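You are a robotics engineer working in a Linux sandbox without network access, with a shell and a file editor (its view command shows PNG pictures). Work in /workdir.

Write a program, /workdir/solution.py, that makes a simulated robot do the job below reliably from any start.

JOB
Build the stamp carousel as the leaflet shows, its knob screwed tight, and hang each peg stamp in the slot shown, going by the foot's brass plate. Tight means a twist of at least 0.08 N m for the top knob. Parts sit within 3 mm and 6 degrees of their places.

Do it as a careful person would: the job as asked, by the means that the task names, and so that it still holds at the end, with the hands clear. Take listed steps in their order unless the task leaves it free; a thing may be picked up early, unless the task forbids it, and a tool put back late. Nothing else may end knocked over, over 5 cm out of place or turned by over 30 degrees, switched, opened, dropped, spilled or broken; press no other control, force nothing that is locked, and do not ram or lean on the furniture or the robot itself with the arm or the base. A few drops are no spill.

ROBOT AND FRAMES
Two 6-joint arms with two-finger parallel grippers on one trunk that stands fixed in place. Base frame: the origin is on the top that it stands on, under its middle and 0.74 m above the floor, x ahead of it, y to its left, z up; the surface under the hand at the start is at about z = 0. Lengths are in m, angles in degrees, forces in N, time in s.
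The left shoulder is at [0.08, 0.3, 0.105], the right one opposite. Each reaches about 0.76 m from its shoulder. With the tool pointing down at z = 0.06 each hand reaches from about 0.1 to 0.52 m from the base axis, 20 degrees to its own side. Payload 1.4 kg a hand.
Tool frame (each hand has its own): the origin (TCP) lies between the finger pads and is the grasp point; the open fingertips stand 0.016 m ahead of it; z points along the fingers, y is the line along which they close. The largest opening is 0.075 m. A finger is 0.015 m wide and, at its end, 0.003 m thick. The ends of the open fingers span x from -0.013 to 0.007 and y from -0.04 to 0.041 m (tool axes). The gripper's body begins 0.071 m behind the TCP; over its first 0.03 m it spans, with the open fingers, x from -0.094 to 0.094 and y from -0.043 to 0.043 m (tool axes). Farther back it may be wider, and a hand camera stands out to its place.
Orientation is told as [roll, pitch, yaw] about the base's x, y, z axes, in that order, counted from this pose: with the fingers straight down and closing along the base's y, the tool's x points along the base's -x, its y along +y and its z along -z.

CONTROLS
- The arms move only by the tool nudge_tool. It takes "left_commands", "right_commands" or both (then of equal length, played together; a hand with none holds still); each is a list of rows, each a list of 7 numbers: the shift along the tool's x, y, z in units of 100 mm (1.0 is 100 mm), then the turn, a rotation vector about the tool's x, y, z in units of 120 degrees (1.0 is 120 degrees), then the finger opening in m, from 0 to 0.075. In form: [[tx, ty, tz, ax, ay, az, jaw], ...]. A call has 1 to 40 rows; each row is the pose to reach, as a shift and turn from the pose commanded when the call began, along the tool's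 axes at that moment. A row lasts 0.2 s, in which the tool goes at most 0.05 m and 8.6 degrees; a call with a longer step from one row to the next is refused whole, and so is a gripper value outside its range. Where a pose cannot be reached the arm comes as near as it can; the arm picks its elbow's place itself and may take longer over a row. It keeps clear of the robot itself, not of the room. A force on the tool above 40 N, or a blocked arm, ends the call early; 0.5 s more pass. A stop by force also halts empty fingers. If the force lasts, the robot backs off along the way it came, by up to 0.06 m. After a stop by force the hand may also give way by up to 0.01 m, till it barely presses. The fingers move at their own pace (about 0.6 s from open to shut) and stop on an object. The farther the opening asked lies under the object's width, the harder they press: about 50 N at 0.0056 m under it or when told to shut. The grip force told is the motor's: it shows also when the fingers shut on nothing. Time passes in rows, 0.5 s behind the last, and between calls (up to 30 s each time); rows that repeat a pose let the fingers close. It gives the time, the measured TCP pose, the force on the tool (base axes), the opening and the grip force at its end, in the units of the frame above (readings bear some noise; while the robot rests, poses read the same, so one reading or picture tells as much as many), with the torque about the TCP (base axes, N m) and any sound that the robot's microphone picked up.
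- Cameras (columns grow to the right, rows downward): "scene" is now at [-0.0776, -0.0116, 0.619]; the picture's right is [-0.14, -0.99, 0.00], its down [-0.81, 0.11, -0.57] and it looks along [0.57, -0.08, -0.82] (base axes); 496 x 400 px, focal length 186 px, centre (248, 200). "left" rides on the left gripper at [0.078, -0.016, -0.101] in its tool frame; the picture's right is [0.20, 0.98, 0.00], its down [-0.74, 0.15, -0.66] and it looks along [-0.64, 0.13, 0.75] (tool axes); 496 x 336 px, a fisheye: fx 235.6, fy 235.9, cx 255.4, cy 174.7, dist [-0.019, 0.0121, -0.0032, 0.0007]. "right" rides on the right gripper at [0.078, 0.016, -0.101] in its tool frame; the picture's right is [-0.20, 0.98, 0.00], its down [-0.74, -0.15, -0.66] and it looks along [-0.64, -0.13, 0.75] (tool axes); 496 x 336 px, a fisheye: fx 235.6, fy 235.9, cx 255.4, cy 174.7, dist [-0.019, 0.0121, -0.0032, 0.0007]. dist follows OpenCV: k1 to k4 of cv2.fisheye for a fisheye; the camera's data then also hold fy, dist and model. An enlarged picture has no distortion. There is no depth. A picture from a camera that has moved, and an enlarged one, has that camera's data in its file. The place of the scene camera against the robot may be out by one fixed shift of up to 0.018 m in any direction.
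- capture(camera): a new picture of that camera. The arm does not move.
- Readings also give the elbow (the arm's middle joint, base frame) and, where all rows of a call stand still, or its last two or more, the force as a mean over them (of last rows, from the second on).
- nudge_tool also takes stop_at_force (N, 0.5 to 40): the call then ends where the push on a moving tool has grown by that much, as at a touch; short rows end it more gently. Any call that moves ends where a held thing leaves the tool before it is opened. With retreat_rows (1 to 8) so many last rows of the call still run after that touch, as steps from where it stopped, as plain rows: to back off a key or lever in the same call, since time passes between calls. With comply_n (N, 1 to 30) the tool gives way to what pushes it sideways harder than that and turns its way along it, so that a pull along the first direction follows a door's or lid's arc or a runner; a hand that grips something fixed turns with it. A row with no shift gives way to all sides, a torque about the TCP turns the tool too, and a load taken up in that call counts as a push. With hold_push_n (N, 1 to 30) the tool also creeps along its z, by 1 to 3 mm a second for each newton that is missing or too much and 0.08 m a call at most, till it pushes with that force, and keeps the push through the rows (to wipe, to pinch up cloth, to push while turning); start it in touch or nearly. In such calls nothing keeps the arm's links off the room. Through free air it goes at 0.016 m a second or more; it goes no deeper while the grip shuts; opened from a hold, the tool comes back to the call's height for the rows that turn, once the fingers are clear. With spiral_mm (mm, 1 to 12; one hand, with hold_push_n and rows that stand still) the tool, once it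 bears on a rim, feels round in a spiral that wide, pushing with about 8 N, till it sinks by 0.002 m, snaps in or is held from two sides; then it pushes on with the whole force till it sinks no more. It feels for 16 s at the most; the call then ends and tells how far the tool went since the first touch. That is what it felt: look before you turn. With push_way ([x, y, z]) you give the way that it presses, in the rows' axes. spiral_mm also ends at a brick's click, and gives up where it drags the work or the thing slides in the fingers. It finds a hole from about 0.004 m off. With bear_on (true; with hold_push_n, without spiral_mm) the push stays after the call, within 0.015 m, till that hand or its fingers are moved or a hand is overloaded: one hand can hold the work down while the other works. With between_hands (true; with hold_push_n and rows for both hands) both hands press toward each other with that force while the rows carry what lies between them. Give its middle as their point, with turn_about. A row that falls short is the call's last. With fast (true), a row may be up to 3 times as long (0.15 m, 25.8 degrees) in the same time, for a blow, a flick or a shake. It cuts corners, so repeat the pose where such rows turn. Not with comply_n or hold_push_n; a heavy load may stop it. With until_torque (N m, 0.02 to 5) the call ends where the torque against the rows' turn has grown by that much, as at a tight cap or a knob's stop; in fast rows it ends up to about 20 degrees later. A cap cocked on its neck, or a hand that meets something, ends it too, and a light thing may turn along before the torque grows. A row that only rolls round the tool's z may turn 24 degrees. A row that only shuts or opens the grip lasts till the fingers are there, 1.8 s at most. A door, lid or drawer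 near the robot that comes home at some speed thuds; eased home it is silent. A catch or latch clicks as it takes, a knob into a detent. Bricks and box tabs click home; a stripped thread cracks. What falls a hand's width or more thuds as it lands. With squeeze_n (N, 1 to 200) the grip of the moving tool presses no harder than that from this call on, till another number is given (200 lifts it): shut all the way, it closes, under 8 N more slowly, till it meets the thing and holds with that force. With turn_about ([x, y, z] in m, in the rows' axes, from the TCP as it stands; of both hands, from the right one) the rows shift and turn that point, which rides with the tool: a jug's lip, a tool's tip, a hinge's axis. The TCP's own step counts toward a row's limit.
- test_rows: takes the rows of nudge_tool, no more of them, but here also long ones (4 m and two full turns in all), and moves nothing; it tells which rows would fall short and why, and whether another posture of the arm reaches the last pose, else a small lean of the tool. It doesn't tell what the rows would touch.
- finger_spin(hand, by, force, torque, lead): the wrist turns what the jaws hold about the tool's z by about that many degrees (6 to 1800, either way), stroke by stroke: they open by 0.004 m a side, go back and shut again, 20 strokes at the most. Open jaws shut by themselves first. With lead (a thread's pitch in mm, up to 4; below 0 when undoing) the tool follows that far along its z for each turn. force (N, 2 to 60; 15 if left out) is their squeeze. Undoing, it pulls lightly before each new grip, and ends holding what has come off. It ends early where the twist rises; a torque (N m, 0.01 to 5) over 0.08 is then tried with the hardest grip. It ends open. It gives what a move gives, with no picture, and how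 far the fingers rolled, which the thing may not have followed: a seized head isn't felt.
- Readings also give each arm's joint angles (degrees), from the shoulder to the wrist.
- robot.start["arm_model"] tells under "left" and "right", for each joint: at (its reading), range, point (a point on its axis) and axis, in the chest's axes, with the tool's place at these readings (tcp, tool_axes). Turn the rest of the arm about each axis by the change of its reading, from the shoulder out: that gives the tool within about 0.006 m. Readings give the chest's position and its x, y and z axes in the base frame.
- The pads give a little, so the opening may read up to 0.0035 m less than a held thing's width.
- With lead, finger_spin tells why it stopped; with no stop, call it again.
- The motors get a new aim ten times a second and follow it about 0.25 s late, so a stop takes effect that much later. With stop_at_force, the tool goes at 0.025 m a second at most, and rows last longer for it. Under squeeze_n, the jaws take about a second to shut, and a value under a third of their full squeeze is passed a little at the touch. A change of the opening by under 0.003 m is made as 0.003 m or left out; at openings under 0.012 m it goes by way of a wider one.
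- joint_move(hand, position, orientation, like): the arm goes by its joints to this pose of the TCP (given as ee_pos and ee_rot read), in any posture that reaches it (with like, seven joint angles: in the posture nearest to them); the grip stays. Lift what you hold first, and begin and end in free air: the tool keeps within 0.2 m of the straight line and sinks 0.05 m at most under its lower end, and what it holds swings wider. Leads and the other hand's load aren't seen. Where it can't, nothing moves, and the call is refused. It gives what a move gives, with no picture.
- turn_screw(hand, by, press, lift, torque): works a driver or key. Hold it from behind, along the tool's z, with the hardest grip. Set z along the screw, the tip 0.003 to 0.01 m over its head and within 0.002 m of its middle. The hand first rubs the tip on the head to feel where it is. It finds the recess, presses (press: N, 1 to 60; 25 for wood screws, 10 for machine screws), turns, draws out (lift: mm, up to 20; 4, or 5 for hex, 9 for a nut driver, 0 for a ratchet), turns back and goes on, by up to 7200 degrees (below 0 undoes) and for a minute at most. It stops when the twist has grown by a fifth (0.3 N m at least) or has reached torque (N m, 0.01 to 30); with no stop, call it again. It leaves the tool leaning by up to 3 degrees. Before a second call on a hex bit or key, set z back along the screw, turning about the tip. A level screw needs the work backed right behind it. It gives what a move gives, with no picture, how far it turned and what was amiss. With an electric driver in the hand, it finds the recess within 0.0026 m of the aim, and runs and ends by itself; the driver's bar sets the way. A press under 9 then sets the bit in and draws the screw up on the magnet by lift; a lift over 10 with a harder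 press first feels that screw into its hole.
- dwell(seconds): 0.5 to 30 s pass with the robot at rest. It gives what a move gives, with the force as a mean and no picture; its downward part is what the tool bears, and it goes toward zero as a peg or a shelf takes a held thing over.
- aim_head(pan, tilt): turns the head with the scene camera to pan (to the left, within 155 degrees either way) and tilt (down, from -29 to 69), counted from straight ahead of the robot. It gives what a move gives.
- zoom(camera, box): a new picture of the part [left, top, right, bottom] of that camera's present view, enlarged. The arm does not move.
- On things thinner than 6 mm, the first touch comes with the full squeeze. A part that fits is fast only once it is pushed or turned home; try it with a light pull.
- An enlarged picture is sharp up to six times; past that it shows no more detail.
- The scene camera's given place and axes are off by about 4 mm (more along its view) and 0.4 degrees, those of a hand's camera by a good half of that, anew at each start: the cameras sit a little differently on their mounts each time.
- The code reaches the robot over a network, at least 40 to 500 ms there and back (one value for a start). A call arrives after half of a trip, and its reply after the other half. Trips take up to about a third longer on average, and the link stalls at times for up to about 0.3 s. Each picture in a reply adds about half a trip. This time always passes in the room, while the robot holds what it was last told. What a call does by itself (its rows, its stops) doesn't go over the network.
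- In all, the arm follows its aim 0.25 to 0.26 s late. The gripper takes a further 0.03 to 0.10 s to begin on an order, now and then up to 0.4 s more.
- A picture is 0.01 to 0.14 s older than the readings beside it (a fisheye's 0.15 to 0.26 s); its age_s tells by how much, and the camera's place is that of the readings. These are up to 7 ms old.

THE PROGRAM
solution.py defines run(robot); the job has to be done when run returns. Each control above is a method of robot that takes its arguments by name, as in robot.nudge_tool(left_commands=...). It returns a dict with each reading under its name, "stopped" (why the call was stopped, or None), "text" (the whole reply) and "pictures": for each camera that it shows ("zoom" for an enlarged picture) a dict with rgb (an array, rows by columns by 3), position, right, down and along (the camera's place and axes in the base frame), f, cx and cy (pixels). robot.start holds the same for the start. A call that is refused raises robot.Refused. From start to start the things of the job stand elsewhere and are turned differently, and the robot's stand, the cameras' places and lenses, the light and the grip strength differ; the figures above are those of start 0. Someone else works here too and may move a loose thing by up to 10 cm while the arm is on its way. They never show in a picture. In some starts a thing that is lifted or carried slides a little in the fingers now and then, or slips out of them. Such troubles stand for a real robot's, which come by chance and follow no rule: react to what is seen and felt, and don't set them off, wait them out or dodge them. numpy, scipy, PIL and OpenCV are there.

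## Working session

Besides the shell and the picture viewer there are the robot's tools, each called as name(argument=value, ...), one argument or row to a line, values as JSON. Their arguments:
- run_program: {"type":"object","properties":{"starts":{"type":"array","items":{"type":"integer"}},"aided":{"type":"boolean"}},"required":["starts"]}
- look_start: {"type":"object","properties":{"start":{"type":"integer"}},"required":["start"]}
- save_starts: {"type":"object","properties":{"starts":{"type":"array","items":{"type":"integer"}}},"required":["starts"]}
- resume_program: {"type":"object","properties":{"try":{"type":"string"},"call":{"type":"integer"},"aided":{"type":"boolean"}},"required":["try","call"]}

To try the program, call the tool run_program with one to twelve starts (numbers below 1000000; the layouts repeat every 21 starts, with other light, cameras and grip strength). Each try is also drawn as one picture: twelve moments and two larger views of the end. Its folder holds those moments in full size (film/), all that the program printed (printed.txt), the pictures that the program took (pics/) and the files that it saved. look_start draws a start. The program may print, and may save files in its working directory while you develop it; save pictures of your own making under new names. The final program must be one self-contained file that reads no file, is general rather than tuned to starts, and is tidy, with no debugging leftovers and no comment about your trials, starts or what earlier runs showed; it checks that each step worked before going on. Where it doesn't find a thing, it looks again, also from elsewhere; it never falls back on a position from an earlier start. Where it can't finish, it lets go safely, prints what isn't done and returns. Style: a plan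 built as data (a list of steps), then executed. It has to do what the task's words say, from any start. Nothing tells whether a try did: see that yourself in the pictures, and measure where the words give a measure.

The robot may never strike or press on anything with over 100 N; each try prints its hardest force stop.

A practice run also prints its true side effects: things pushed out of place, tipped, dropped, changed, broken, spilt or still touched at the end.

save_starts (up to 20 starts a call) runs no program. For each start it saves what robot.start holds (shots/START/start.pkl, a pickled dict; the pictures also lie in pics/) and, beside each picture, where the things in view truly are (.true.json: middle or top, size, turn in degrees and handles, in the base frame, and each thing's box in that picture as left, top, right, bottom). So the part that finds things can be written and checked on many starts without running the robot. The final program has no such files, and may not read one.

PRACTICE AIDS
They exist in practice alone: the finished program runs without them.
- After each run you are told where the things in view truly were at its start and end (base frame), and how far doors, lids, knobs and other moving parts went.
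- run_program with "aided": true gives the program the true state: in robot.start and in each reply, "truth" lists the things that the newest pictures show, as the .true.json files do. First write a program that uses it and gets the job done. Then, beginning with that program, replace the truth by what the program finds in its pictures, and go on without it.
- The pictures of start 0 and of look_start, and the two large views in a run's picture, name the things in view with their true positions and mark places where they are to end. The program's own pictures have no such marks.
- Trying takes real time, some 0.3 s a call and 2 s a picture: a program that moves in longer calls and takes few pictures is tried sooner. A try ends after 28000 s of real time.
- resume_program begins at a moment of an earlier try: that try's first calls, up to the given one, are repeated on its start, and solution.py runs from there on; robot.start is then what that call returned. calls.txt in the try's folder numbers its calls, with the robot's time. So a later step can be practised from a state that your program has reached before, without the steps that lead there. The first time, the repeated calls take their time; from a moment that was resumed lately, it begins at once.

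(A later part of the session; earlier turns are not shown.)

```bash
cd /workdir && cat src/h_find.py src/i_space.py src/j_grips.py
```

```text
# ---------------------------------------------------------------- finding parts

WORK_AREA = ((0.07, 0.57), (-0.41, 0.41))


def probes(part):
    """Points within the part's main pieces, by material, the most telling material first."""
    groups = {}
    for piece in part.shape:
        if piece.kind != 'mark' and piece.material != 'steel' and piece.radius > 0.012:
            reach = np.abs(piece.points[:, :2]).max()
            rings = ((0.35, 0), (0.6, 0), (0.92, 0)) if reach > 0.03 else ((0.8, -0.7), (0.8, 0.7))
            groups[piece.material] = np.vstack([circle(out * reach, piece.centre[2] + up * piece.half_height, 10) for out, up in rings])
    return sorted(groups.items(), key=lambda item: (item[0] in ('white', 'grey'), item[0] == ('hub' if part.keyed else 'wood')))


def restings(part):
    """The ways in which a part can rest on the table over the origin."""
    return [Pose()]


def table_doubt(part, pose, shift, turn):
    return [shift, shift, 0, 0, 0, turn if part.keyed or pose.axis[2] < 0.9 else 0]


class Finder:
    """Looks in one picture for parts whose place is not known."""

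    def __init__(self, world, sighting):
        self.world, self.sighting, self.maps = world, sighting, {}
        self.grid = np.stack(np.meshgrid(*(np.arange(low, high, 3 * MM) for low, high in WORK_AREA), [0.0]), -1).reshape(-1, 3)
        self.update()

    def update(self):
        """Notes which pixels are explained by what is known."""
        world, view = self.world, self.sighting.view
        self.camera = world.camera(self.sighting.camera, view, world.belief.x)[0]
        bodies = {name: body[:2] for name, body in world.bodies(self.sighting.camera, world.belief.x).items()}
        self.taken = np.zeros((view.height, view.width), np.uint8)
        for outline in outlines(view, self.camera, bodies):
            self.taken |= outline.mask(view, 1)

    def suits(self, material, points):
        """How well the colours at each set of points suit the material, leaving out those that are hidden."""
        if material not in self.maps:
            self.maps[material] = likeness(self.sighting.image, material).astype(np.float32)
        X = self.camera.inverse()(points)
        uv = self.sighting.view.project(X)
        clear = (sample(self.taken, uv) == 0) & self.sighting.view.shows(uv) & (X[..., 2] > 0)
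        return (sample(self.maps[material], uv) * clear).sum(-1) / np.maximum(clear.sum(-1), 0.5 * clear.shape[-1])

    def candidates(self, part, rests, count):
        """The poses at which the picture's colours suit the part best."""
        groups, found = probes(part), []
        for rest in rests:
            places, score = self.grid, 1.0
            for material, points in groups:
                score = score * self.suits(material, places[:, None] + rest(points))
                places, score = places[score > 0.08], score[score > 0.08]
            material, points = groups[0]
            middle = rest(points).mean(0)
            around = circle(np.linalg.norm(rest(points) - middle, axis=1).max() + 0.02, 0, 12)
            score = score * (1 - self.suits(material, places[:, None] + middle + around))
            found += [(score[i], rest.shifted(places[i])) for i in np.argsort(-score)[:300]]
        best = []
        for score, pose in sorted(found, key=lambda item: -item[0]):
            middle = groups[0][1].mean(0)
            if len(best) < count and all(norm(pose(middle) - other(middle)) > 0.02 for other in best):
                best.append(pose)
        return best

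    def turned_right(self, part, pose):
        """The foot with its plate, or a wheel with its slots, where the picture has them."""
        angles = np.arange(0, 360, 2) * DEG
        if part.name == 'foot':
            material, sign, points = 'brass', 1, np.array([[x, y, DIM['foot']['h']] for x in (33, 43) for y in (-15, -8, 0, 8, 15)]) * MM
        else:
            slots, first, radius = SLOTS[part.name]
            material, sign = 'wood', -1
            points = np.array([(radius + more) * level(first + k * 2 * np.pi / slots) + 2 * MM * UP for k in range(slots) for more in (0, 0.005, 0.01)])
        shifts = [vec(x, y, 0) * MM for x in (-4, -2, 0, 2, 4) for y in (-4, -2, 0, 2, 4)]
        turned_points = np.array([points @ rot_z(a).T for a in angles])
        score = sign * self.suits(material, pose.p + np.array(shifts)[:, None, None] + turned_points)
        return Pose(pose.p, rot_z(angles[cv2.blur(score.max(0)[None].astype(np.float32), (3, 1)).argmax()]))

    def tried(self, part, pose):
        """How well the part suits the picture near this pose, and the pose at which it suits best."""
        world, at = self.world, self.world.belief.at[part.name]
        world.put(part, None, pose, table_doubt(part, pose, 3 * MM, 4 * DEG))
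        alone = np.zeros_like(world.belief.P)
        alone[at, at] = world.belief.P[at, at]
        x, _, tallies = world.fit(self.sighting, [part.name], alone)
        tally = tallies.get(part.name, Tally())
        pose, part.rest = pose.nudged(x[at]), None
        colour = min(self.suits(material, pose(points)) for material, points in probes(part))
        return tally.share * min(1, tally.count / 12) * min(1, colour / 0.35), pose

    def find(self, parts):
        """Places those of these parts in the world that the picture shows."""
        self.scores = {}
        for part in sorted(parts, key=lambda part: part.name not in LARGE):
            poses = self.candidates(part, restings(part), 2 if part.keyed else 5)
            results = [self.tried(part, self.turned_right(part, pose) if part.keyed else pose) for pose in poses]
            score, pose = max(results, key=lambda result: result[0], default=(0, None))
            self.scores[part.name] = [r[0] for r in results if norm(r[1].p - pose.p) > 0.003] + [score]
            if score > 0.68:
                self.world.put(part, None, pose, table_doubt(part, pose, 0.1, 20 * DEG))
                self.world.measure(self.sighting, [part.name], aligned=True)
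                self.update()
# ---------------------------------------------------------------- room to move

def finger_points():
    z, back, thick = np.array(FINGER_SECTIONS[::-1], float).T
    points = []
    for depth in (16, 12, 8, 3, -3, -10, -18, -27, -36, -45, -54, -62):
        rear = np.interp(depth, z, back)
        for x in np.linspace(rear, 7, int(np.clip((7 - rear) / 5, 3, 9))):
            points += [[x, 0, depth, 0], [x, np.interp(depth, z, thick), depth, 0]]
    return np.array(points) * MM


def palm_balls(side):
    balls = [[x, y, -68, 6] for x in np.linspace(-88, 1, 10) for y in np.linspace(-37, 37, 8)]
    balls += [[x, y, -82, 13] for x in np.linspace(-81, -6, 5) for y in (-30, 0, 30)]
    balls += [[-44, 0, z, 32] for z in (-110, -140, -170)] + [[-84, 0, -102, 19]]
    balls += [[-16 + 88 * t, -16 * side * t, -123 + 7 * t, 8] for t in np.linspace(0, 1, 9)] + [[88, -18 * side, -112, 20]]
    return np.array(balls) * MM


def cylinders_of(part):
    """Upright cylinders around the part's pieces: height of the middle, radius, half height."""
    rows = []
    for piece in part.shape:
        if piece.kind != 'mark':
            top = piece.points[:, 2].max()
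            bottom = piece.points[:, 2].min() - piece.thickness
            rows.append([(top + bottom) / 2, np.hypot(*piece.points[:, :2].T).max(), (top - bottom) / 2])
    return np.array(rows)


def skin_points(part):
    """Points on the part's surface, as balls of no size."""
    rings = [circle(radius, middle + up * half, int(12 + radius / 0.002)) for middle, radius, half in cylinders_of(part) for up in (-1, 0, 1)]
    return np.pad(np.vstack(rings), ((0, 0), (0, 1)))


FINGER_POINTS = finger_points()
PALM_BALLS = {side: palm_balls(side) for side in (1, -1)}
# The robot's mast and the columns of its arms: middle, axis, radius, half height.
FIXTURES = [[0, 0, 0.35, 0, 0, 1, 0.065, 0.35], [0.06, 0.3, 0.07, 0, 0, 1, 0.048, 0.075], [0.06, -0.3, 0.07, 0, 0, 1, 0.048, 0.075]]


def hand_balls(arm, opening, load=None):
    """Balls (x, y, z, radius) in the tool's frame for a hand and its load (part, pose in the hand)."""
    finger = FINGER_POINTS + [0, opening / 2, 0, 0]
    balls = [finger, finger * [1, -1, 1, 1], PALM_BALLS[arm.side]]
    if load:
        skin = skin_points(load[0])
        skin[:, :3] = load[1](skin[:, :3])
        balls.append(skin)
    return np.vstack(balls)


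class Space:
    """The things that a hand has to keep clear of."""

    def __init__(self, world, without=()):
        frames, rows = world.frames(world.belief.x), list(FIXTURES)
        for part in world.parts.values():
            if part.known and part not in without and not isinstance(part.parent, Arm):
                pose = frames[part][0]
                rows += [[*pose(middle * UP), *pose.axis, radius, half] for middle, radius, half in cylinders_of(part)]
        self.rows, self.fence = np.array(rows), world.fence

    def gaps(self, pose, balls):
        """The distance of the balls from the table and from each other thing, up to 3 cm."""
        points, radii = pose(balls[:, :3]), balls[:, 3:]
        size = np.hypot(self.rows[:, 6], self.rows[:, 7])[:, None] + 0.03
        near = np.all((self.rows[:, :3] + size > (points - radii).min(0)) & (self.rows[:, :3] - size < (points + radii).max(0)), 1)
        middle, axis, (radius, half) = self.rows[near, :3], self.rows[near, 3:6], self.rows[near, 6:].T
        along = points @ axis.T - np.sum(middle * axis, 1)
        square_distance = np.sum(points ** 2, 1)[:, None] - 2 * points @ middle.T + np.sum(middle ** 2, 1)
        side, end = np.sqrt(np.maximum(square_distance - along ** 2, 0)) - radius, np.abs(along) - half
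        distance = np.minimum(np.maximum(side, end), 0) + np.hypot(np.maximum(side, 0), np.maximum(end, 0))
        gaps = np.full(len(self.rows), 0.03)
        gaps[near] = (distance - radii).min(0)
        return np.minimum(np.r_[(points[:, 2:] - radii).min(), gaps], 0.03)

    def outreach(self, pose, balls):
        """How far low parts of the hand stand out of the area where the parts were laid out."""
        points = pose(balls[:, :3])
        beyond = (points[:, :2] @ self.fence[:, :2].T + self.fence[:, 2]).max(1) + balls[:, 3]
        return float((beyond - 0.3 * (points[:, 2] - balls[:, 3])).max())


def fence_around(points):
    """The sides (normal, offset) of the smallest box along the base's axes that holds these places."""
    low, high = np.min(points, 0), np.max(points, 0)
    return np.array([[1, 0, -high[0]], [0, 1, -high[1]], [-1, 0, 0.0], [0, -1, low[1]]])


def line(a, b, step=0.012):
    """Poses from a to b, without a."""
    twist = a.twist_to(b)
    count = int(np.ceil(max(norm(twist[:3]) / step, norm(twist[3:]) / (5 * DEG), 1)))
    return [a.nudged(twist * (k + 1) / count) for k in range(count)]


def swing(arm, a, b):
    """Tool poses on the way between two sets of joint angles, without the first."""
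    count = int(np.ceil(max(np.abs(b - a).max() / (4 * DEG), norm(arm.pose_at(a).p - arm.pose_at(b).p) / 0.012, 1)))
    return [arm.pose_at(a + (b - a) * (k + 1) / count) for k in range(count)]


def raised(arm, pose, height):
    """Joint angles for this pose lifted to a height, with the fingers leaning out as far as that takes."""
    top = Pose([pose.p[0], pose.p[1], max(height, pose.p[2])], pose.R)
    across = np.cross(unit((pose.p - arm.shoulder) * [1, 1, 0]), UP)
    for lean in np.arange(0, 61, 4) * DEG:
        q = arm.joints_for(Pose(top.p, rot(across * lean) @ top.R))
        if joint_margin(q) > (3 * DEG if top.p[2] > pose.p[2] else 0):
            return q
    return None


def route(space, arm, start, goal, balls):
    """The lowest way from one pose to another that keeps well clear of everything, or None."""
    first, last = arm.joints_for(start), arm.joints_for(goal)
    if first is None or joint_margin(last) < 0:
        return None
    ends = [(pose.p, space.gaps(pose, balls)) for pose in (start, goal)]
    best, best_slack = None, -0.008
    for height in np.arange(min(start.p[2], goal.p[2]), max(0.3, start.p[2], goal.p[2]) + 0.01, 0.015):
        corners = [first, raised(arm, start, height), raised(arm, goal, height), last]
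        if any(q is None for q in corners):
            continue
        legs = [swing(arm, a, b) for a, b in zip(corners, corners[1:]) if norm(a - b) > 1e-4]
        slack = 0.0
        for pose in (pose for leg in legs for pose in leg):
            wanted = np.min([gaps - 0.002 + 0.1 * norm(pose.p - p) for p, gaps in ends], 0).clip(None, 0.016)
            gaps = space.gaps(pose, balls)
            slack = min(slack, (gaps - wanted).min() if np.all(gaps > wanted.clip(None, 0.004)) else -1)
            if slack < best_slack:
                break
        if slack == 0:
            return legs
        if slack > best_slack:
            best, best_slack = legs, slack
    return best
# ---------------------------------------------------------------- choosing how to hold a part

SPINDLE_TOP, FINGER_END = 146 * MM, vec(2, 0, 16) * MM
HOVER = 40 * MM
# For each kind of part: its width where it is held, and how far above its underside the fingers end.
HOLD = dict(collar=(26, 1.0), sleeve=(20.6, 23), lwheel=(23.1, 6), swheel=(23.1, 6), knob=(26.2, 9), lstamp=(19.9, 35.5), sstamp=(17.2, 30))


def kind_of(part):
    return 'lstamp' if part.name in LARGE else 'sstamp' if part.name in SMALL else part.name.rstrip('12')


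class Grip:
    """One arm's way to hold a part, with the fingers leaning by `tilt` from the part's axis."""

    def __init__(self, arm, part, tilt):
        self.arm, self.part, self.tilt = arm, part, tilt
        self.width, lowest = vec(*HOLD[kind_of(part)]) * MM
        self.height = lowest + max(5 * MM * np.sin(tilt), -9 * MM * np.sin(tilt))
        self.wide, self.ajar = self.width + 0.015, self.width + 0.009

    def tool(self, pose, spin):
        """The tool's pose for the part at `pose`, turned by `spin` about the part's axis."""
        return pose @ Pose(self.height * UP, tool_axes(spin, self.tilt)) @ Pose(-FINGER_END)

    def load(self):
        return self.part, self.tool(Pose(), 0).inverse()


def unease(arm, checks):
    """The cost of a move [(space, tool pose, balls)]: nearness to things, to joint limits and to the work area's edge."""
    margin, strain, reach, gaps = np.pi, 0.0, 0.0, {}
    for _, pose, _ in checks:
        q = arm.joints_for(pose)
        margin = min(margin, joint_margin(q))
        if margin < 2.5 * DEG or (pose(PALM_BALLS[arm.side][:, :3])[:, 2] - PALM_BALLS[arm.side][:, 3]).min() < 10 * MM:
            return np.inf
        stretch = max(0, norm((pose.p - arm.shoulder)[:2]) - 0.42)
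        strain = max(strain, ((q[4] - np.pi / 2) / (50 * DEG)) ** 2 + (q[5] / (100 * DEG)) ** 2 + (stretch / 0.04) ** 2)
    for space, pose, balls in checks:
        gaps[space] = np.minimum(gaps.get(space, 1.0), space.gaps(pose, balls)[1:])
        if gaps[space].min() < 0.8 * MM:
            return np.inf
        reach = max(reach, space.outreach(pose, balls))
    crowding = sum(np.sum((np.maximum(0, 12 - gap / MM) / 3.5) ** 2) for gap in gaps.values())
    return crowding + (max(0, 12 - margin / DEG) / 4) ** 2 + (max(0, reach / MM - 15) / 10) ** 2 + 0.5 * strain


class Transfer:
    """A way to move a part: the grip, its spin about the part, the part's turn on its seat, and the way out of its place."""

    def __init__(self, cost, grip, spin, turn, way_out):
        self.cost, self.grip, self.arm, self.spin, self.turn, self.way_out = cost, grip, grip.arm, spin, turn, way_out


def way_out(world, part, space):
    """A sideways shift after which the part can be lifted straight up."""
    pose, skin = world.pose(part), skin_points(part)
    away = unit((pose.p - world.pose(world.foot).p) * [1, 1, 0])
    shifts = [0 * UP] + [length * rot_z(angle * DEG) @ away for length in (0.008, 0.016, 0.028) for angle in (0, 40, -40)]
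    room = [min(space.gaps(pose.shifted(shift + up * UP), skin)[1:].min() for up in (0.003, 0.02, HOVER, 0.06)) for shift in shifts]
    return shifts[int(np.argmax(np.minimum(room, 0.005)))]


def choose_transfer(world, part, seat, arms):
    """The easiest way to take the part from the table to its seat, or None."""
    spins = np.arange(36) * 10 * DEG
    space, pose, best = Space(world, [part]), world.pose(part), None
    out = way_out(world, part, space)
    for arm in arms:
        for tilt in seat.tilts:
            grip = Grip(arm, part, tilt * DEG)
            spread, shut = hand_balls(arm, grip.wide), hand_balls(arm, grip.width)
            picks = np.array([unease(arm, [(space, tool.shifted(up * UP), spread) for up in (0, 0.012, 0.025, HOVER)]
                                     + [(space, tool.shifted(out + up * UP), shut) for up in ((0.003, HOVER) if out.any() else ())])
                              for tool in (grip.tool(pose, spin) for spin in spins)])
            if picks.min() + seat.price(grip) > (best.cost if best else 1e3):
                continue
            places = np.array([unease(arm, seat.checks(grip, spin)) for spin in spins])
            steps = np.arange(36) - np.arange(36)[:, None]
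            costs = np.where(steps % (9 if part.keyed else 1) == 0, picks[:, None] + places + seat.price(grip), np.inf)
            i, j = np.unravel_index(costs.argmin(), costs.shape)
            if costs[i, j] < (best.cost if best else 1e3):
                best = Transfer(costs[i, j], grip, spins[i], spins[j] - spins[i], out)
    return best


class SpindleSeat:
    """A place on the spindle, at a height above the table."""
    tilts = (28, 34, 22, 38, 16)

    def __init__(self, world, part, height):
        self.world, self.parent, self.height = world, world.foot, height
        self.space, self.foot = Space(world, [part]), world.pose(world.foot)

    def at(self, height):
        return Pose(height * UP)

    def lowest(self, grip):
        """How far down the hand can take the part before the spindle's top meets the gripper."""
        return max(self.height + 1 * MM, SPINDLE_TOP + 7 * MM - grip.height - 78 * MM / np.cos(grip.tilt))

    def price(self, grip):
        return ((self.lowest(grip) - self.height) / 0.025) ** 2 + ((grip.tilt / DEG - 26) / 12) ** 2

    def checks(self, grip, spin):
        balls = hand_balls(grip.arm, grip.ajar)
        return [(self.space, grip.tool(self.foot @ self.at(height), spin), balls) for height in (SPINDLE_TOP + 0.016, self.lowest(grip))]


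class SlotSeat:
    """A wheel's slot. Its frame is that of a stamp hanging there, with x pointing out of the slot."""
    tilts = (22, 30, 14, 6, 36, -4, -14)

    def __init__(self, world, part, wheel, number):
        slots, first, radius = SLOTS[wheel.name]
        size = DIM[kind_of(part)]
        angle = first + number * 2 * np.pi / slots
        self.parent, self.wheel = wheel, world.pose(wheel)
        self.home = Pose(radius * level(angle) + (DIM[wheel.name]['t'] - size['z3']) * MM * UP, rot_z(angle))
        self.entry = (DIM[wheel.name]['R'] + size['R'] + 4) * MM - radius
        self.space, self.beside, self.skin = Space(world, [part]), Space(world, [part, wheel]), skin_points(part)

    def at(self, out, up):
        return self.home @ Pose([out, 0, up])

    def blocked(self):
        return min(self.beside.gaps(self.wheel @ self.at(self.entry * share, 4 * MM), self.skin).min() for share in (0, 0.5, 1)) < 3 * MM

    def price(self, grip):
        return ((grip.tilt / DEG - 22) / 14) ** 2

    def checks(self, grip, spin):
        shut, ajar = hand_balls(grip.arm, grip.width), hand_balls(grip.arm, grip.ajar)
        way = [(0, 0, ajar), (0, 0.015, ajar), (0, HOVER, ajar), (self.entry / 2, 0.004, shut), (self.entry, 0.004, shut), (self.entry, HOVER, shut)]
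        return [(self.space, grip.tool(self.wheel @ self.at(out, up), spin), balls) for out, up, balls in way]
```

```bash
cd /workdir && cat src/k_moves.py src/l_work.py dev.py exp7.py build.py
```

```text
# ---------------------------------------------------------------- moving and looking

class Trouble(Exception):
    """Something is not as the step expects it."""


class Mover:
    """Moves the arms by their true poses."""

    def __init__(self, world):
        self.world = world
        self.jaw = {arm: OPEN for arm in world.arms.values()}

    def load(self, arm):
        return next((part for part in self.world.parts.values() if part.known and part.parent is arm), None)

    def rows_call(self, arm, aims, **options):
        """Plays aims (poses as the robot reads them) as rows."""
        before, rows = arm.reading, []
        for aim in aims:
            twist = before.twist_to(aim)
            rows.append([float(v) for v in (*(before.R.T @ twist[:3] / 0.1), *(before.R.T @ twist[3:] / (120 * DEG)), self.jaw[arm])])
        reply = self.world.call('nudge_tool', **{arm.name + '_commands': rows}, **options)
        gone = before.twist_to(arm.reading)
        self.world.belief.fade(arm.name + ' play', 0.95 * np.exp(-norm(gone[:3]) / 0.1 - norm(gone[3:]) / (30 * DEG)), PLAY)
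        return reply

    def follow(self, arm, legs, pace=0.03, **options):
        """Takes the tool along legs (lists of true poses), pausing between them. `pace` is a row's length."""
        aims, q, lag = [], arm.joints, arm.lag
        for leg in legs:
            joints = [arm.joints_for(pose) for pose in leg]
            if min(joint_margin(angles) for angles in joints) < -0.5 * DEG:
                raise Trouble('a pose is out of reach')
            if abs(joints[-1][0] - q[0]) > 0.04 * DEG:
                lag = -np.sign(joints[-1][0] - q[0]) * BACKLASH
            poses = [aims[-1] if aims else arm.reading] + [arm.chain(angles + vec(arm.lag - lag, 0, 0, 0, 0, 0))[0] for angles in joints]
            steps = [a.twist_to(b) for a, b in zip(poses, poses[1:])]
            total = np.r_[0, np.cumsum([max(norm(step[:3]) / pace, norm(step[3:]) / (7 * DEG), 1e-6) for step in steps])]
            count = int(np.ceil(total[-1]))
            for at in np.linspace(0, total[-1], count + 1)[1:]:
                k = min(np.searchsorted(total, at), len(steps)) - 1
                aims.append(poses[k].nudged(steps[k] * (at - total[k]) / (total[k + 1] - total[k])))
            aims.append(aims[-1])
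            q = joints[-1]
        for first in range(0, len(aims), 40):
            reply = self.rows_call(arm, aims[first:first + 40], **options)
            if reply['stopped']:
                break
        return reply

    def glide(self, arm, goal, pace=0.012, **options):
        """A straight move; it fails where the robot ends it early."""
        stopped = self.follow(arm, [line(arm.pose, goal)], pace, **options)['stopped']
        if stopped:
            raise Trouble(stopped)

    def settle(self, arm, goal, within=0.6 * MM):
        """Moves straight to the goal and makes up for the joints' friction."""
        for _ in range(4):
            miss = arm.pose.twist_to(goal)
            if norm(miss[:3]) < within and norm(miss[3:]) < 0.8 * DEG:
                break
            self.glide(arm, goal, 0.008)

    def set_jaw(self, arm, opening, **options):
        self.jaw[arm] = opening
        return self.rows_call(arm, [arm.reading] * 3, **options)

    def travel(self, arm, goal, opening=None):
        """Goes to a pose by a way that is clear of all things."""
        part = self.load(arm)
        width = arm.opening if part or opening is None else max(arm.opening, opening)
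        balls = hand_balls(arm, width, part and (part, self.world.local(part)))
        legs = route(Space(self.world), arm, arm.pose, goal, balls)
        if legs is None:
            raise Trouble('no clear way')
        if opening is not None:
            self.jaw[arm] = opening
        if legs:
            stopped = self.follow(arm, legs)['stopped']
            if stopped:
                raise Trouble(stopped)

    def park(self, arm):
        goal = parking(arm)
        if norm(arm.pose.p - goal.p) > 0.02:
            self.travel(arm, goal)


def parking(arm):
    return Pose([0.22, 0.36 * arm.side, 0.25], tool_axes(10 * DEG * arm.side, 35 * DEG))
# ---------------------------------------------------------------- the job's steps

# Places from which the left hand's camera overlooks the table: x, y, z, yaw, tilt. The right hand's are mirrored.
LOOKOUTS = ((0.24, 0.22, 0.19, -45, 18), (0.39, 0.18, 0.19, -80, 29), (0.36, 0.09, 0.21, 10, 26), (0.23, 0.02, 0.19, -10, 22), (0.21, 0.12, 0.14, -85, 18))
SQUEEZE = 25


class Worker(Mover):
    """Finds, takes and fits the parts."""

    def look(self, arm, also=()):
        return self.world.measure(self.world.capture(arm.name), [p.name for p in self.world.parts.values() if p.known] + list(also))

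    def peer(self, arm, point, width):
        return self.world.measure(self.world.zoom(arm.name, point, width))

    def unknown(self):
        return [part for part in self.world.parts.values() if not part.known]

    def get_ready(self):
        """Finds the parts, and learns where the cameras and hands truly are."""
        world = self.world
        world.call('aim_head', pan=0, tilt=55)
        for arm in world.arms.values():
            lifted = Pose(arm.pose.p + 0.08 * UP, tool_axes(0, 30 * DEG))
            self.follow(arm, [line(arm.pose, lifted), line(lifted, parking(arm))])
        world.capture('scene')
        Finder(world, world.panorama()).find(self.unknown())
        for part in world.parts.values():
            if part.known:
                world.put(part, None, world.pose(part), table_doubt(part, part.rest, 2.5 * MM, 1.5 * DEG))
        world.belief.reset('scene', SCENE_DOUBT, world.belief.x[world.belief.at['scene']])
        for arm in world.arms.values():
            for x, y, z, yaw, tilt in LOOKOUTS:
                self.travel(arm, Pose([x, y * arm.side, z], tool_axes(yaw * arm.side * DEG, tilt * DEG)))
                sighting = world.capture(arm.name)
                world.measure(sighting, ['rim 1', 'rim -1'])
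                world.measure(sighting)
                if self.unknown():
                    Finder(world, sighting).find(self.unknown())
            self.park(arm)
        world.measure(world.panorama())
        world.fence = fence_around([world.pose(part).p[:2] for part in world.parts.values() if part.known])

    def square_hole(self, arm, wheel):
        """Looks which way the wheel's square hole is turned; its eight slots leave that open by 45 degrees."""
        world, top = self.world, DIM[wheel.name]['h'] * MM
        sighting = world.zoom(arm.name, world.pose(wheel)(top * UP), 0.05)
        world.measure(sighting)
        camera = world.camera(arm.name, sighting.view, world.belief.x)[0]
        ring = np.array([circle(radius * MM, top, 64) for radius in (4.7, 5.0, 5.3)])
        light = sample(sighting.image, sighting.view.project((camera.inverse() @ world.pose(wheel))(ring))).mean((0, 2))
        sides = np.mean(light * np.cos(4 * np.arange(64) * 2 * np.pi / 64)) / light.mean()
        self.sides = sides
        if sides < 0:
            wheel.rest = wheel.rest @ Pose(R=rot_z(np.pi / 4))

    def take(self, part, transfer):
        """Takes the part off the table."""
        world, grip, arm = self.world, transfer.grip, transfer.arm
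        for other in world.arms.values():
            if other is not arm:
                self.park(other)
        self.travel(arm, grip.tool(world.pose(part), transfer.spin).shifted(HOVER * UP), grip.wide)
        for height in (0.018, 0.0):
            if self.look(arm).get(part.name) is False:
                raise Trouble(f'{part.name} is not where it was')
            self.glide(arm, grip.tool(world.pose(part), transfer.spin).shifted(height * UP))
        self.peer(arm, world.pose(part)(grip.height * 0.7 * UP), 0.075)
        self.settle(arm, grip.tool(world.pose(part), transfer.spin))
        self.set_jaw(arm, 0.0, squeeze_n=SQUEEZE)
        if abs(arm.opening - grip.width + 1 * MM) > 3 * MM:
            raise Trouble(f'{part.name} is not in the fingers')
        rest = arm.pose.inverse() @ world.pose(part)
        rest.p[1] -= rest(grip.height * UP)[1]
        world.put(part, arm, rest, [1 * MM, 0.5 * MM, 1 * MM, 1 * DEG, 2 * DEG, 1 * DEG])
        tool = arm.pose
        lifts = [0.003 * UP, transfer.way_out + 0.003 * UP] * int(transfer.way_out.any()) + [transfer.way_out + HOVER * UP]
        stops = [tool] + [tool.shifted(lift) for lift in lifts]
        stopped = self.follow(arm, [line(a, b) for a, b in zip(stops, stops[1:])], 0.012)['stopped']
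        if stopped:
            raise Trouble(stopped)
        self.check_hold(arm, part)

    def check_hold(self, arm, part, point=None, width=0.085):
        """Measures how the part sits in the fingers."""
        world = self.world
        world.belief.loosen(part.name, [1 * MM, 0.1 * MM, 1 * MM, 0.3 * DEG, 2 * DEG, 0.3 * DEG])
        seen = self.look(arm).get(part.name)
        if not part.keyed:
            seen = self.peer(arm, world.pose(part)(part.shape[0].centre + 0.01 * UP) if point is None else point, width).get(part.name)
        if not seen:
            raise Trouble(f'{part.name} has moved in the fingers')

    def goal(self, arm, part, parent, place):
        """The tool's pose that brings the held part to `place` on the parent."""
        return self.world.pose(parent) @ place @ self.world.local(part).inverse()

    def let_go(self, part, transfer, parent, rest, sigma):
        arm = transfer.arm
        self.set_jaw(arm, transfer.grip.ajar)
        self.world.put(part, parent, rest, sigma)
        self.world.belief.loosen('foot', table_doubt(self.world.foot, Pose(), 1 * MM, 0.7 * DEG))

    def thread(self, part, seat, transfer):
        """Slides a collar, sleeve or wheel down the spindle."""
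        world, arm, foot = self.world, transfer.arm, self.world.foot

        def goal(height):
            return self.goal(arm, part, foot, Pose(height * UP, rot_z(transfer.turn)))

        self.travel(arm, goal(SPINDLE_TOP + 0.016))
        for _ in range(2):
            self.check_hold(arm, part, world.pose(foot)((SPINDLE_TOP + 0.005) * UP))
            self.settle(arm, goal(SPINDLE_TOP + 0.004))
        for height in (SPINDLE_TOP - 0.008, SPINDLE_TOP - 0.024):
            height = max(height, seat.lowest(transfer.grip))
            self.glide(arm, goal(height), 0.004)
            self.check_hold(arm, part, world.pose(foot)((height + 0.005) * UP))
            self.settle(arm, goal(height))
        self.glide(arm, goal(seat.lowest(transfer.grip)), 0.008)
        self.let_go(part, transfer, foot, Pose(seat.height * UP), [0.5 * MM, 0.5 * MM, 1 * MM, 0.5 * DEG, 0.5 * DEG, 3 * DEG * part.keyed])
        self.look(arm)
        self.glide(arm, arm.pose.shifted((SPINDLE_TOP + 0.03 - arm.pose.p[2]) * UP))
        self.look(arm)

    def hang(self, part, seat, transfer):
        """Slides a stamp into its slot and lets it down on its head."""
        world, arm, wheel = self.world, transfer.arm, seat.parent

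        def goal(out, up):
            return self.goal(arm, part, wheel, seat.at(out, up) @ Pose(R=rot_z(transfer.turn)))

        def neck():
            return world.pose(part)(0.025 * UP)

        self.travel(arm, goal(seat.entry, HOVER))
        self.check_hold(arm, part, neck())
        self.glide(arm, goal(seat.entry, 0.0045))
        for out in (seat.entry - 0.008, 0.006):
            self.check_hold(arm, part, neck())
            self.glide(arm, goal(out, 0.0045), 0.005)
            self.settle(arm, goal(out, 0.0045))
        self.check_hold(arm, part, neck())
        self.settle(arm, goal(0, 0.004))
        self.glide(arm, goal(0, 0.0005), 0.004)
        self.let_go(part, transfer, wheel, seat.home, [1 * MM, 1 * MM, 0.3 * MM, 1.5 * DEG, 1.5 * DEG, 0])
        world.belief.loosen(wheel.name, [0, 0, 0, 0, 0, 1 * DEG])
        self.glide(arm, arm.pose.shifted(HOVER * UP))
        self.look(arm)

# ======== dev helpers
import pickle, time, os, traceback
class Logged:
    def __init__(s, robot):
        s.robot=robot; s.start=robot.start; s.Refused=robot.Refused; s.log=[]; s.n=0
    def __getattr__(s, name):
        f=getattr(s.robot,name)
        def g(**kw):
            t=time.time(); s.n+=1
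            r=f(**kw)
            k={a:b for a,b in r.items() if a not in('pictures',)}
            k['pictures']={c:{a:b for a,b in p.items() if a!='rgb'} for c,p in r.get('pictures',{}).items()}
            s.log.append((name,kw,k,time.time()-t))
            return r
        return g
    def save(s): pickle.dump(s.log,open('log.pkl','wb'))
OFFLINE=os.path.basename(os.getcwd())=='workdir'; SNAP=True
_LOG=open('/dev/null' if OFFLINE else 'dev.txt','w')
def note(*a): print(*a,file=_LOG,flush=True)
np.set_printoptions(precision=1,suppress=True,linewidth=200)
_U=np.repeat([1e3,57.3],3)
def _overlay(w,s):
    view=s.view; im=(255*(view.rgb[:,:,::-1]/255.)**0.7).astype('u1'); x=w.belief.x
    for o in outlines(view,w.camera(s.camera,view,x)[0],{k:b[:2] for k,b in w.bodies(s.camera,x).items()}):
        if o.piece.material=='robot' or o.piece.kind=='rim': continue
        for p in o.uv[o.free]: cv2.circle(im,tuple(np.round(p*8).astype(int)),5,(0,255,0),-1,cv2.LINE_AA,3)
    return im
_measure=World.measure
def _m(w,s,*a,**k):
    if k.get('aligned') or OFFLINE: return _measure(w,s,*a,**k)
    os.makedirs('m',exist_ok=True); n=w.robot.n
    if SNAP: st=state_of(w); st['P']=st['P']; st['camera']=s.camera; st['names']=a[0] if a else None; pickle.dump(st,open(f'm/{n:04d}.pkl','wb'))
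    before=w.frames(w.belief.x); v=_measure(w,s,*a,**k); after=w.frames(w.belief.x)
    cv2.imwrite(f'm/{n:04d}.jpg',_overlay(w,s))
    t=f'{n} see {s.camera} {"zoom" if s.view.dist is None else "full"} n={sum(x.found for x in w.tallies.values()):.0f} low='+','.join(f'{k}:{x.share:.2f}/{x.count:.0f}'+'!'*(v.get(k)==False) for k,x in w.tallies.items() if x.share<0.65 and x.count>6)
    for a in w.arms.values():
        if a.name==s.camera: t+=f' dtool={before[a][0].twist_to(after[a][0])*_U}'
    for p in w.parts.values():
        if p.known and isinstance(p.parent,Arm):
            L=w.local(p); F=w.pose(w.foot).inverse()@w.pose(p); sp=w.tallies.get(p.name,Tally()); sp=sp.share,sp.count
            t+=f' held {p.name} {sp[0]:.2f}/{sp[1]:.0f} off={w.belief.x[w.belief.at[p.name]]*_U} onfoot={F.p*1e3} lean={F.axis[:2]*57.3}'+(f' yaw={azimuth(F.R[:,0])/DEG:.1f}' if p.keyed else '')+f' sd={w.doubt_between(p,w.foot)*1e3:.1f}'
    note(t); return v
World.measure=_m
_rows=Mover.rows_call
def _r(m,arm,aims,**k):
    r=_rows(m,arm,aims,**k)
    note(f"{m.world.robot.n} move {arm.name} {len(aims)} t={r['clock']} at={arm.pose.p*1e3} miss={arm.reading.twist_to(aims[-1])*_U} w={arm.opening*1e3:.1f} g={r[arm.name+'_finger_force']} F={r[arm.name+'_wrist_force']} T={r[arm.name+'_torque']}",r['stopped'] or '',[l for l in r['text'].split('\n') if 'sound' in l or 'hear' in l] or '')
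    return r
Mover.rows_call=_r
def state_of(w,worker=None):
    return dict(x=w.belief.x.copy(),P=w.belief.P.copy(),white=w.white,fence=w.fence,n=w.robot.n,
        views={k:dict(v.__dict__,rgb=None,stated=(v.stated.p,v.stated.R)) for k,v in w.full_view.items()},
        parts={k:(p.parent.name if p.parent else None,(p.rest.p,p.rest.R) if p.known else None) for k,p in w.parts.items()},
        extra={k:{a:b for a,b in p.__dict__.items() if isinstance(b,(bool,int,float,str))} for k,p in w.parts.items()},
        readings={k:(a.reading.p,a.reading.R,a.joints,a.opening) for k,a in w.arms.items()},
        arms={k:(a.lag,a.base_angle,a.mount.p,a.mount.R,worker.jaw[a] if worker else 0) for k,a in w.arms.items()})
def set_state(w,st,wk=None):
    w.belief.x,w.belief.P,w.white,w.fence=st['x'].copy(),st['P'].astype(float),st['white'],st['fence']
    for k,d in st['views'].items(): v=View.__new__(View); v.__dict__=dict(d,stated=Pose(*d['stated'])); w.full_view[k]=v
    for k,(par,rest) in st['parts'].items():
        p=w.parts[k]; p.parent=w.arms.get(par) or w.parts.get(par); p.rest=rest and Pose(*rest); p.__dict__.update(st.get('extra',{}).get(k,{}))
    for k,(lag,b,p,R,j) in st['arms'].items():
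        a=w.arms[k]; a.lag,a.base_angle,a.mount=lag,b,Pose(p,R)
        if wk: wk.jaw[a]=j
        if 'readings' in st: r=st['readings'][k]; a.reading,a.joints,a.opening=Pose(r[0],r[1]),r[2],r[3]
def checkpoint(worker,label):
    w=worker.world; w.call('dwell',seconds=0.5)
    pickle.dump(state_of(w,worker),open(f'ck{w.robot.n}.pkl','wb')); note('CHECKPOINT',w.robot.n,label)
def restore(robot,run,n):
    st=pickle.load(open(f'/workdir/runs/{run}/ck{n}.pkl','rb')); first=robot.start
    robot.start=pickle.load(open(f'/workdir/runs/{run}/start.pkl','rb')); pickle.dump(robot.start,open('start.pkl','wb'))
    open('first.txt','w').write(str(n)); w=World(robot); robot.n=n; wk=Worker(w); set_state(w,st,wk)
    for a in w.arms.values(): keep=a.lag,a.base_angle; a.read(first); a.lag,a.base_angle=keep
    return wk
def begin(robot):
    pickle.dump(dict(robot.start),open('start.pkl','wb')); return Worker(World(robot))
def do(k,name,seat_of,skill,ck=True):
    w=k.world; part=w.parts[name]; seat=seat_of(part); tr=choose_transfer(w,part,seat,list(w.arms.values()))
    if name=='lwheel':
        for o in w.arms.values():
            if o is not tr.arm: k.park(o)
        k.travel(tr.arm,tr.grip.tool(w.pose(part),tr.spin).shifted(0.08*UP),tr.grip.wide); k.look(tr.arm); k.square_hole(tr.arm,part); note('sides',k.sides)
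        tr=choose_transfer(w,part,seat,[tr.arm])
    note('=====',name,tr.arm.name,tr.grip.tilt/DEG,tr.spin/DEG,tr.turn/DEG,tr.cost)
    k.take(part,tr); skill(part,seat,tr); note('local',name,w.local(part).p*1e3,rotvec(w.local(part).R)/DEG)
    if ck: checkpoint(k,name)
def run(robot):
    robot=Logged(robot)
    try:
        k=restore(robot,'011_start1',154); w=k.world
        for name in ('green','red'):
            do(k,name,lambda p:SlotSeat(w,p,w.parts['lwheel'],LARGE.index(name)),k.hang)
    except Exception: note(traceback.format_exc())
    finally: robot.save()
import sys,glob
src=[open(f).read().strip('\n') for f in sorted(glob.glob('/workdir/src/*.py'))]
extra=[open(f).read() for f in sys.argv[1:]]
open('/workdir/solution.py','w').write('\n\n\n'.join(src+extra)+'\n')
```

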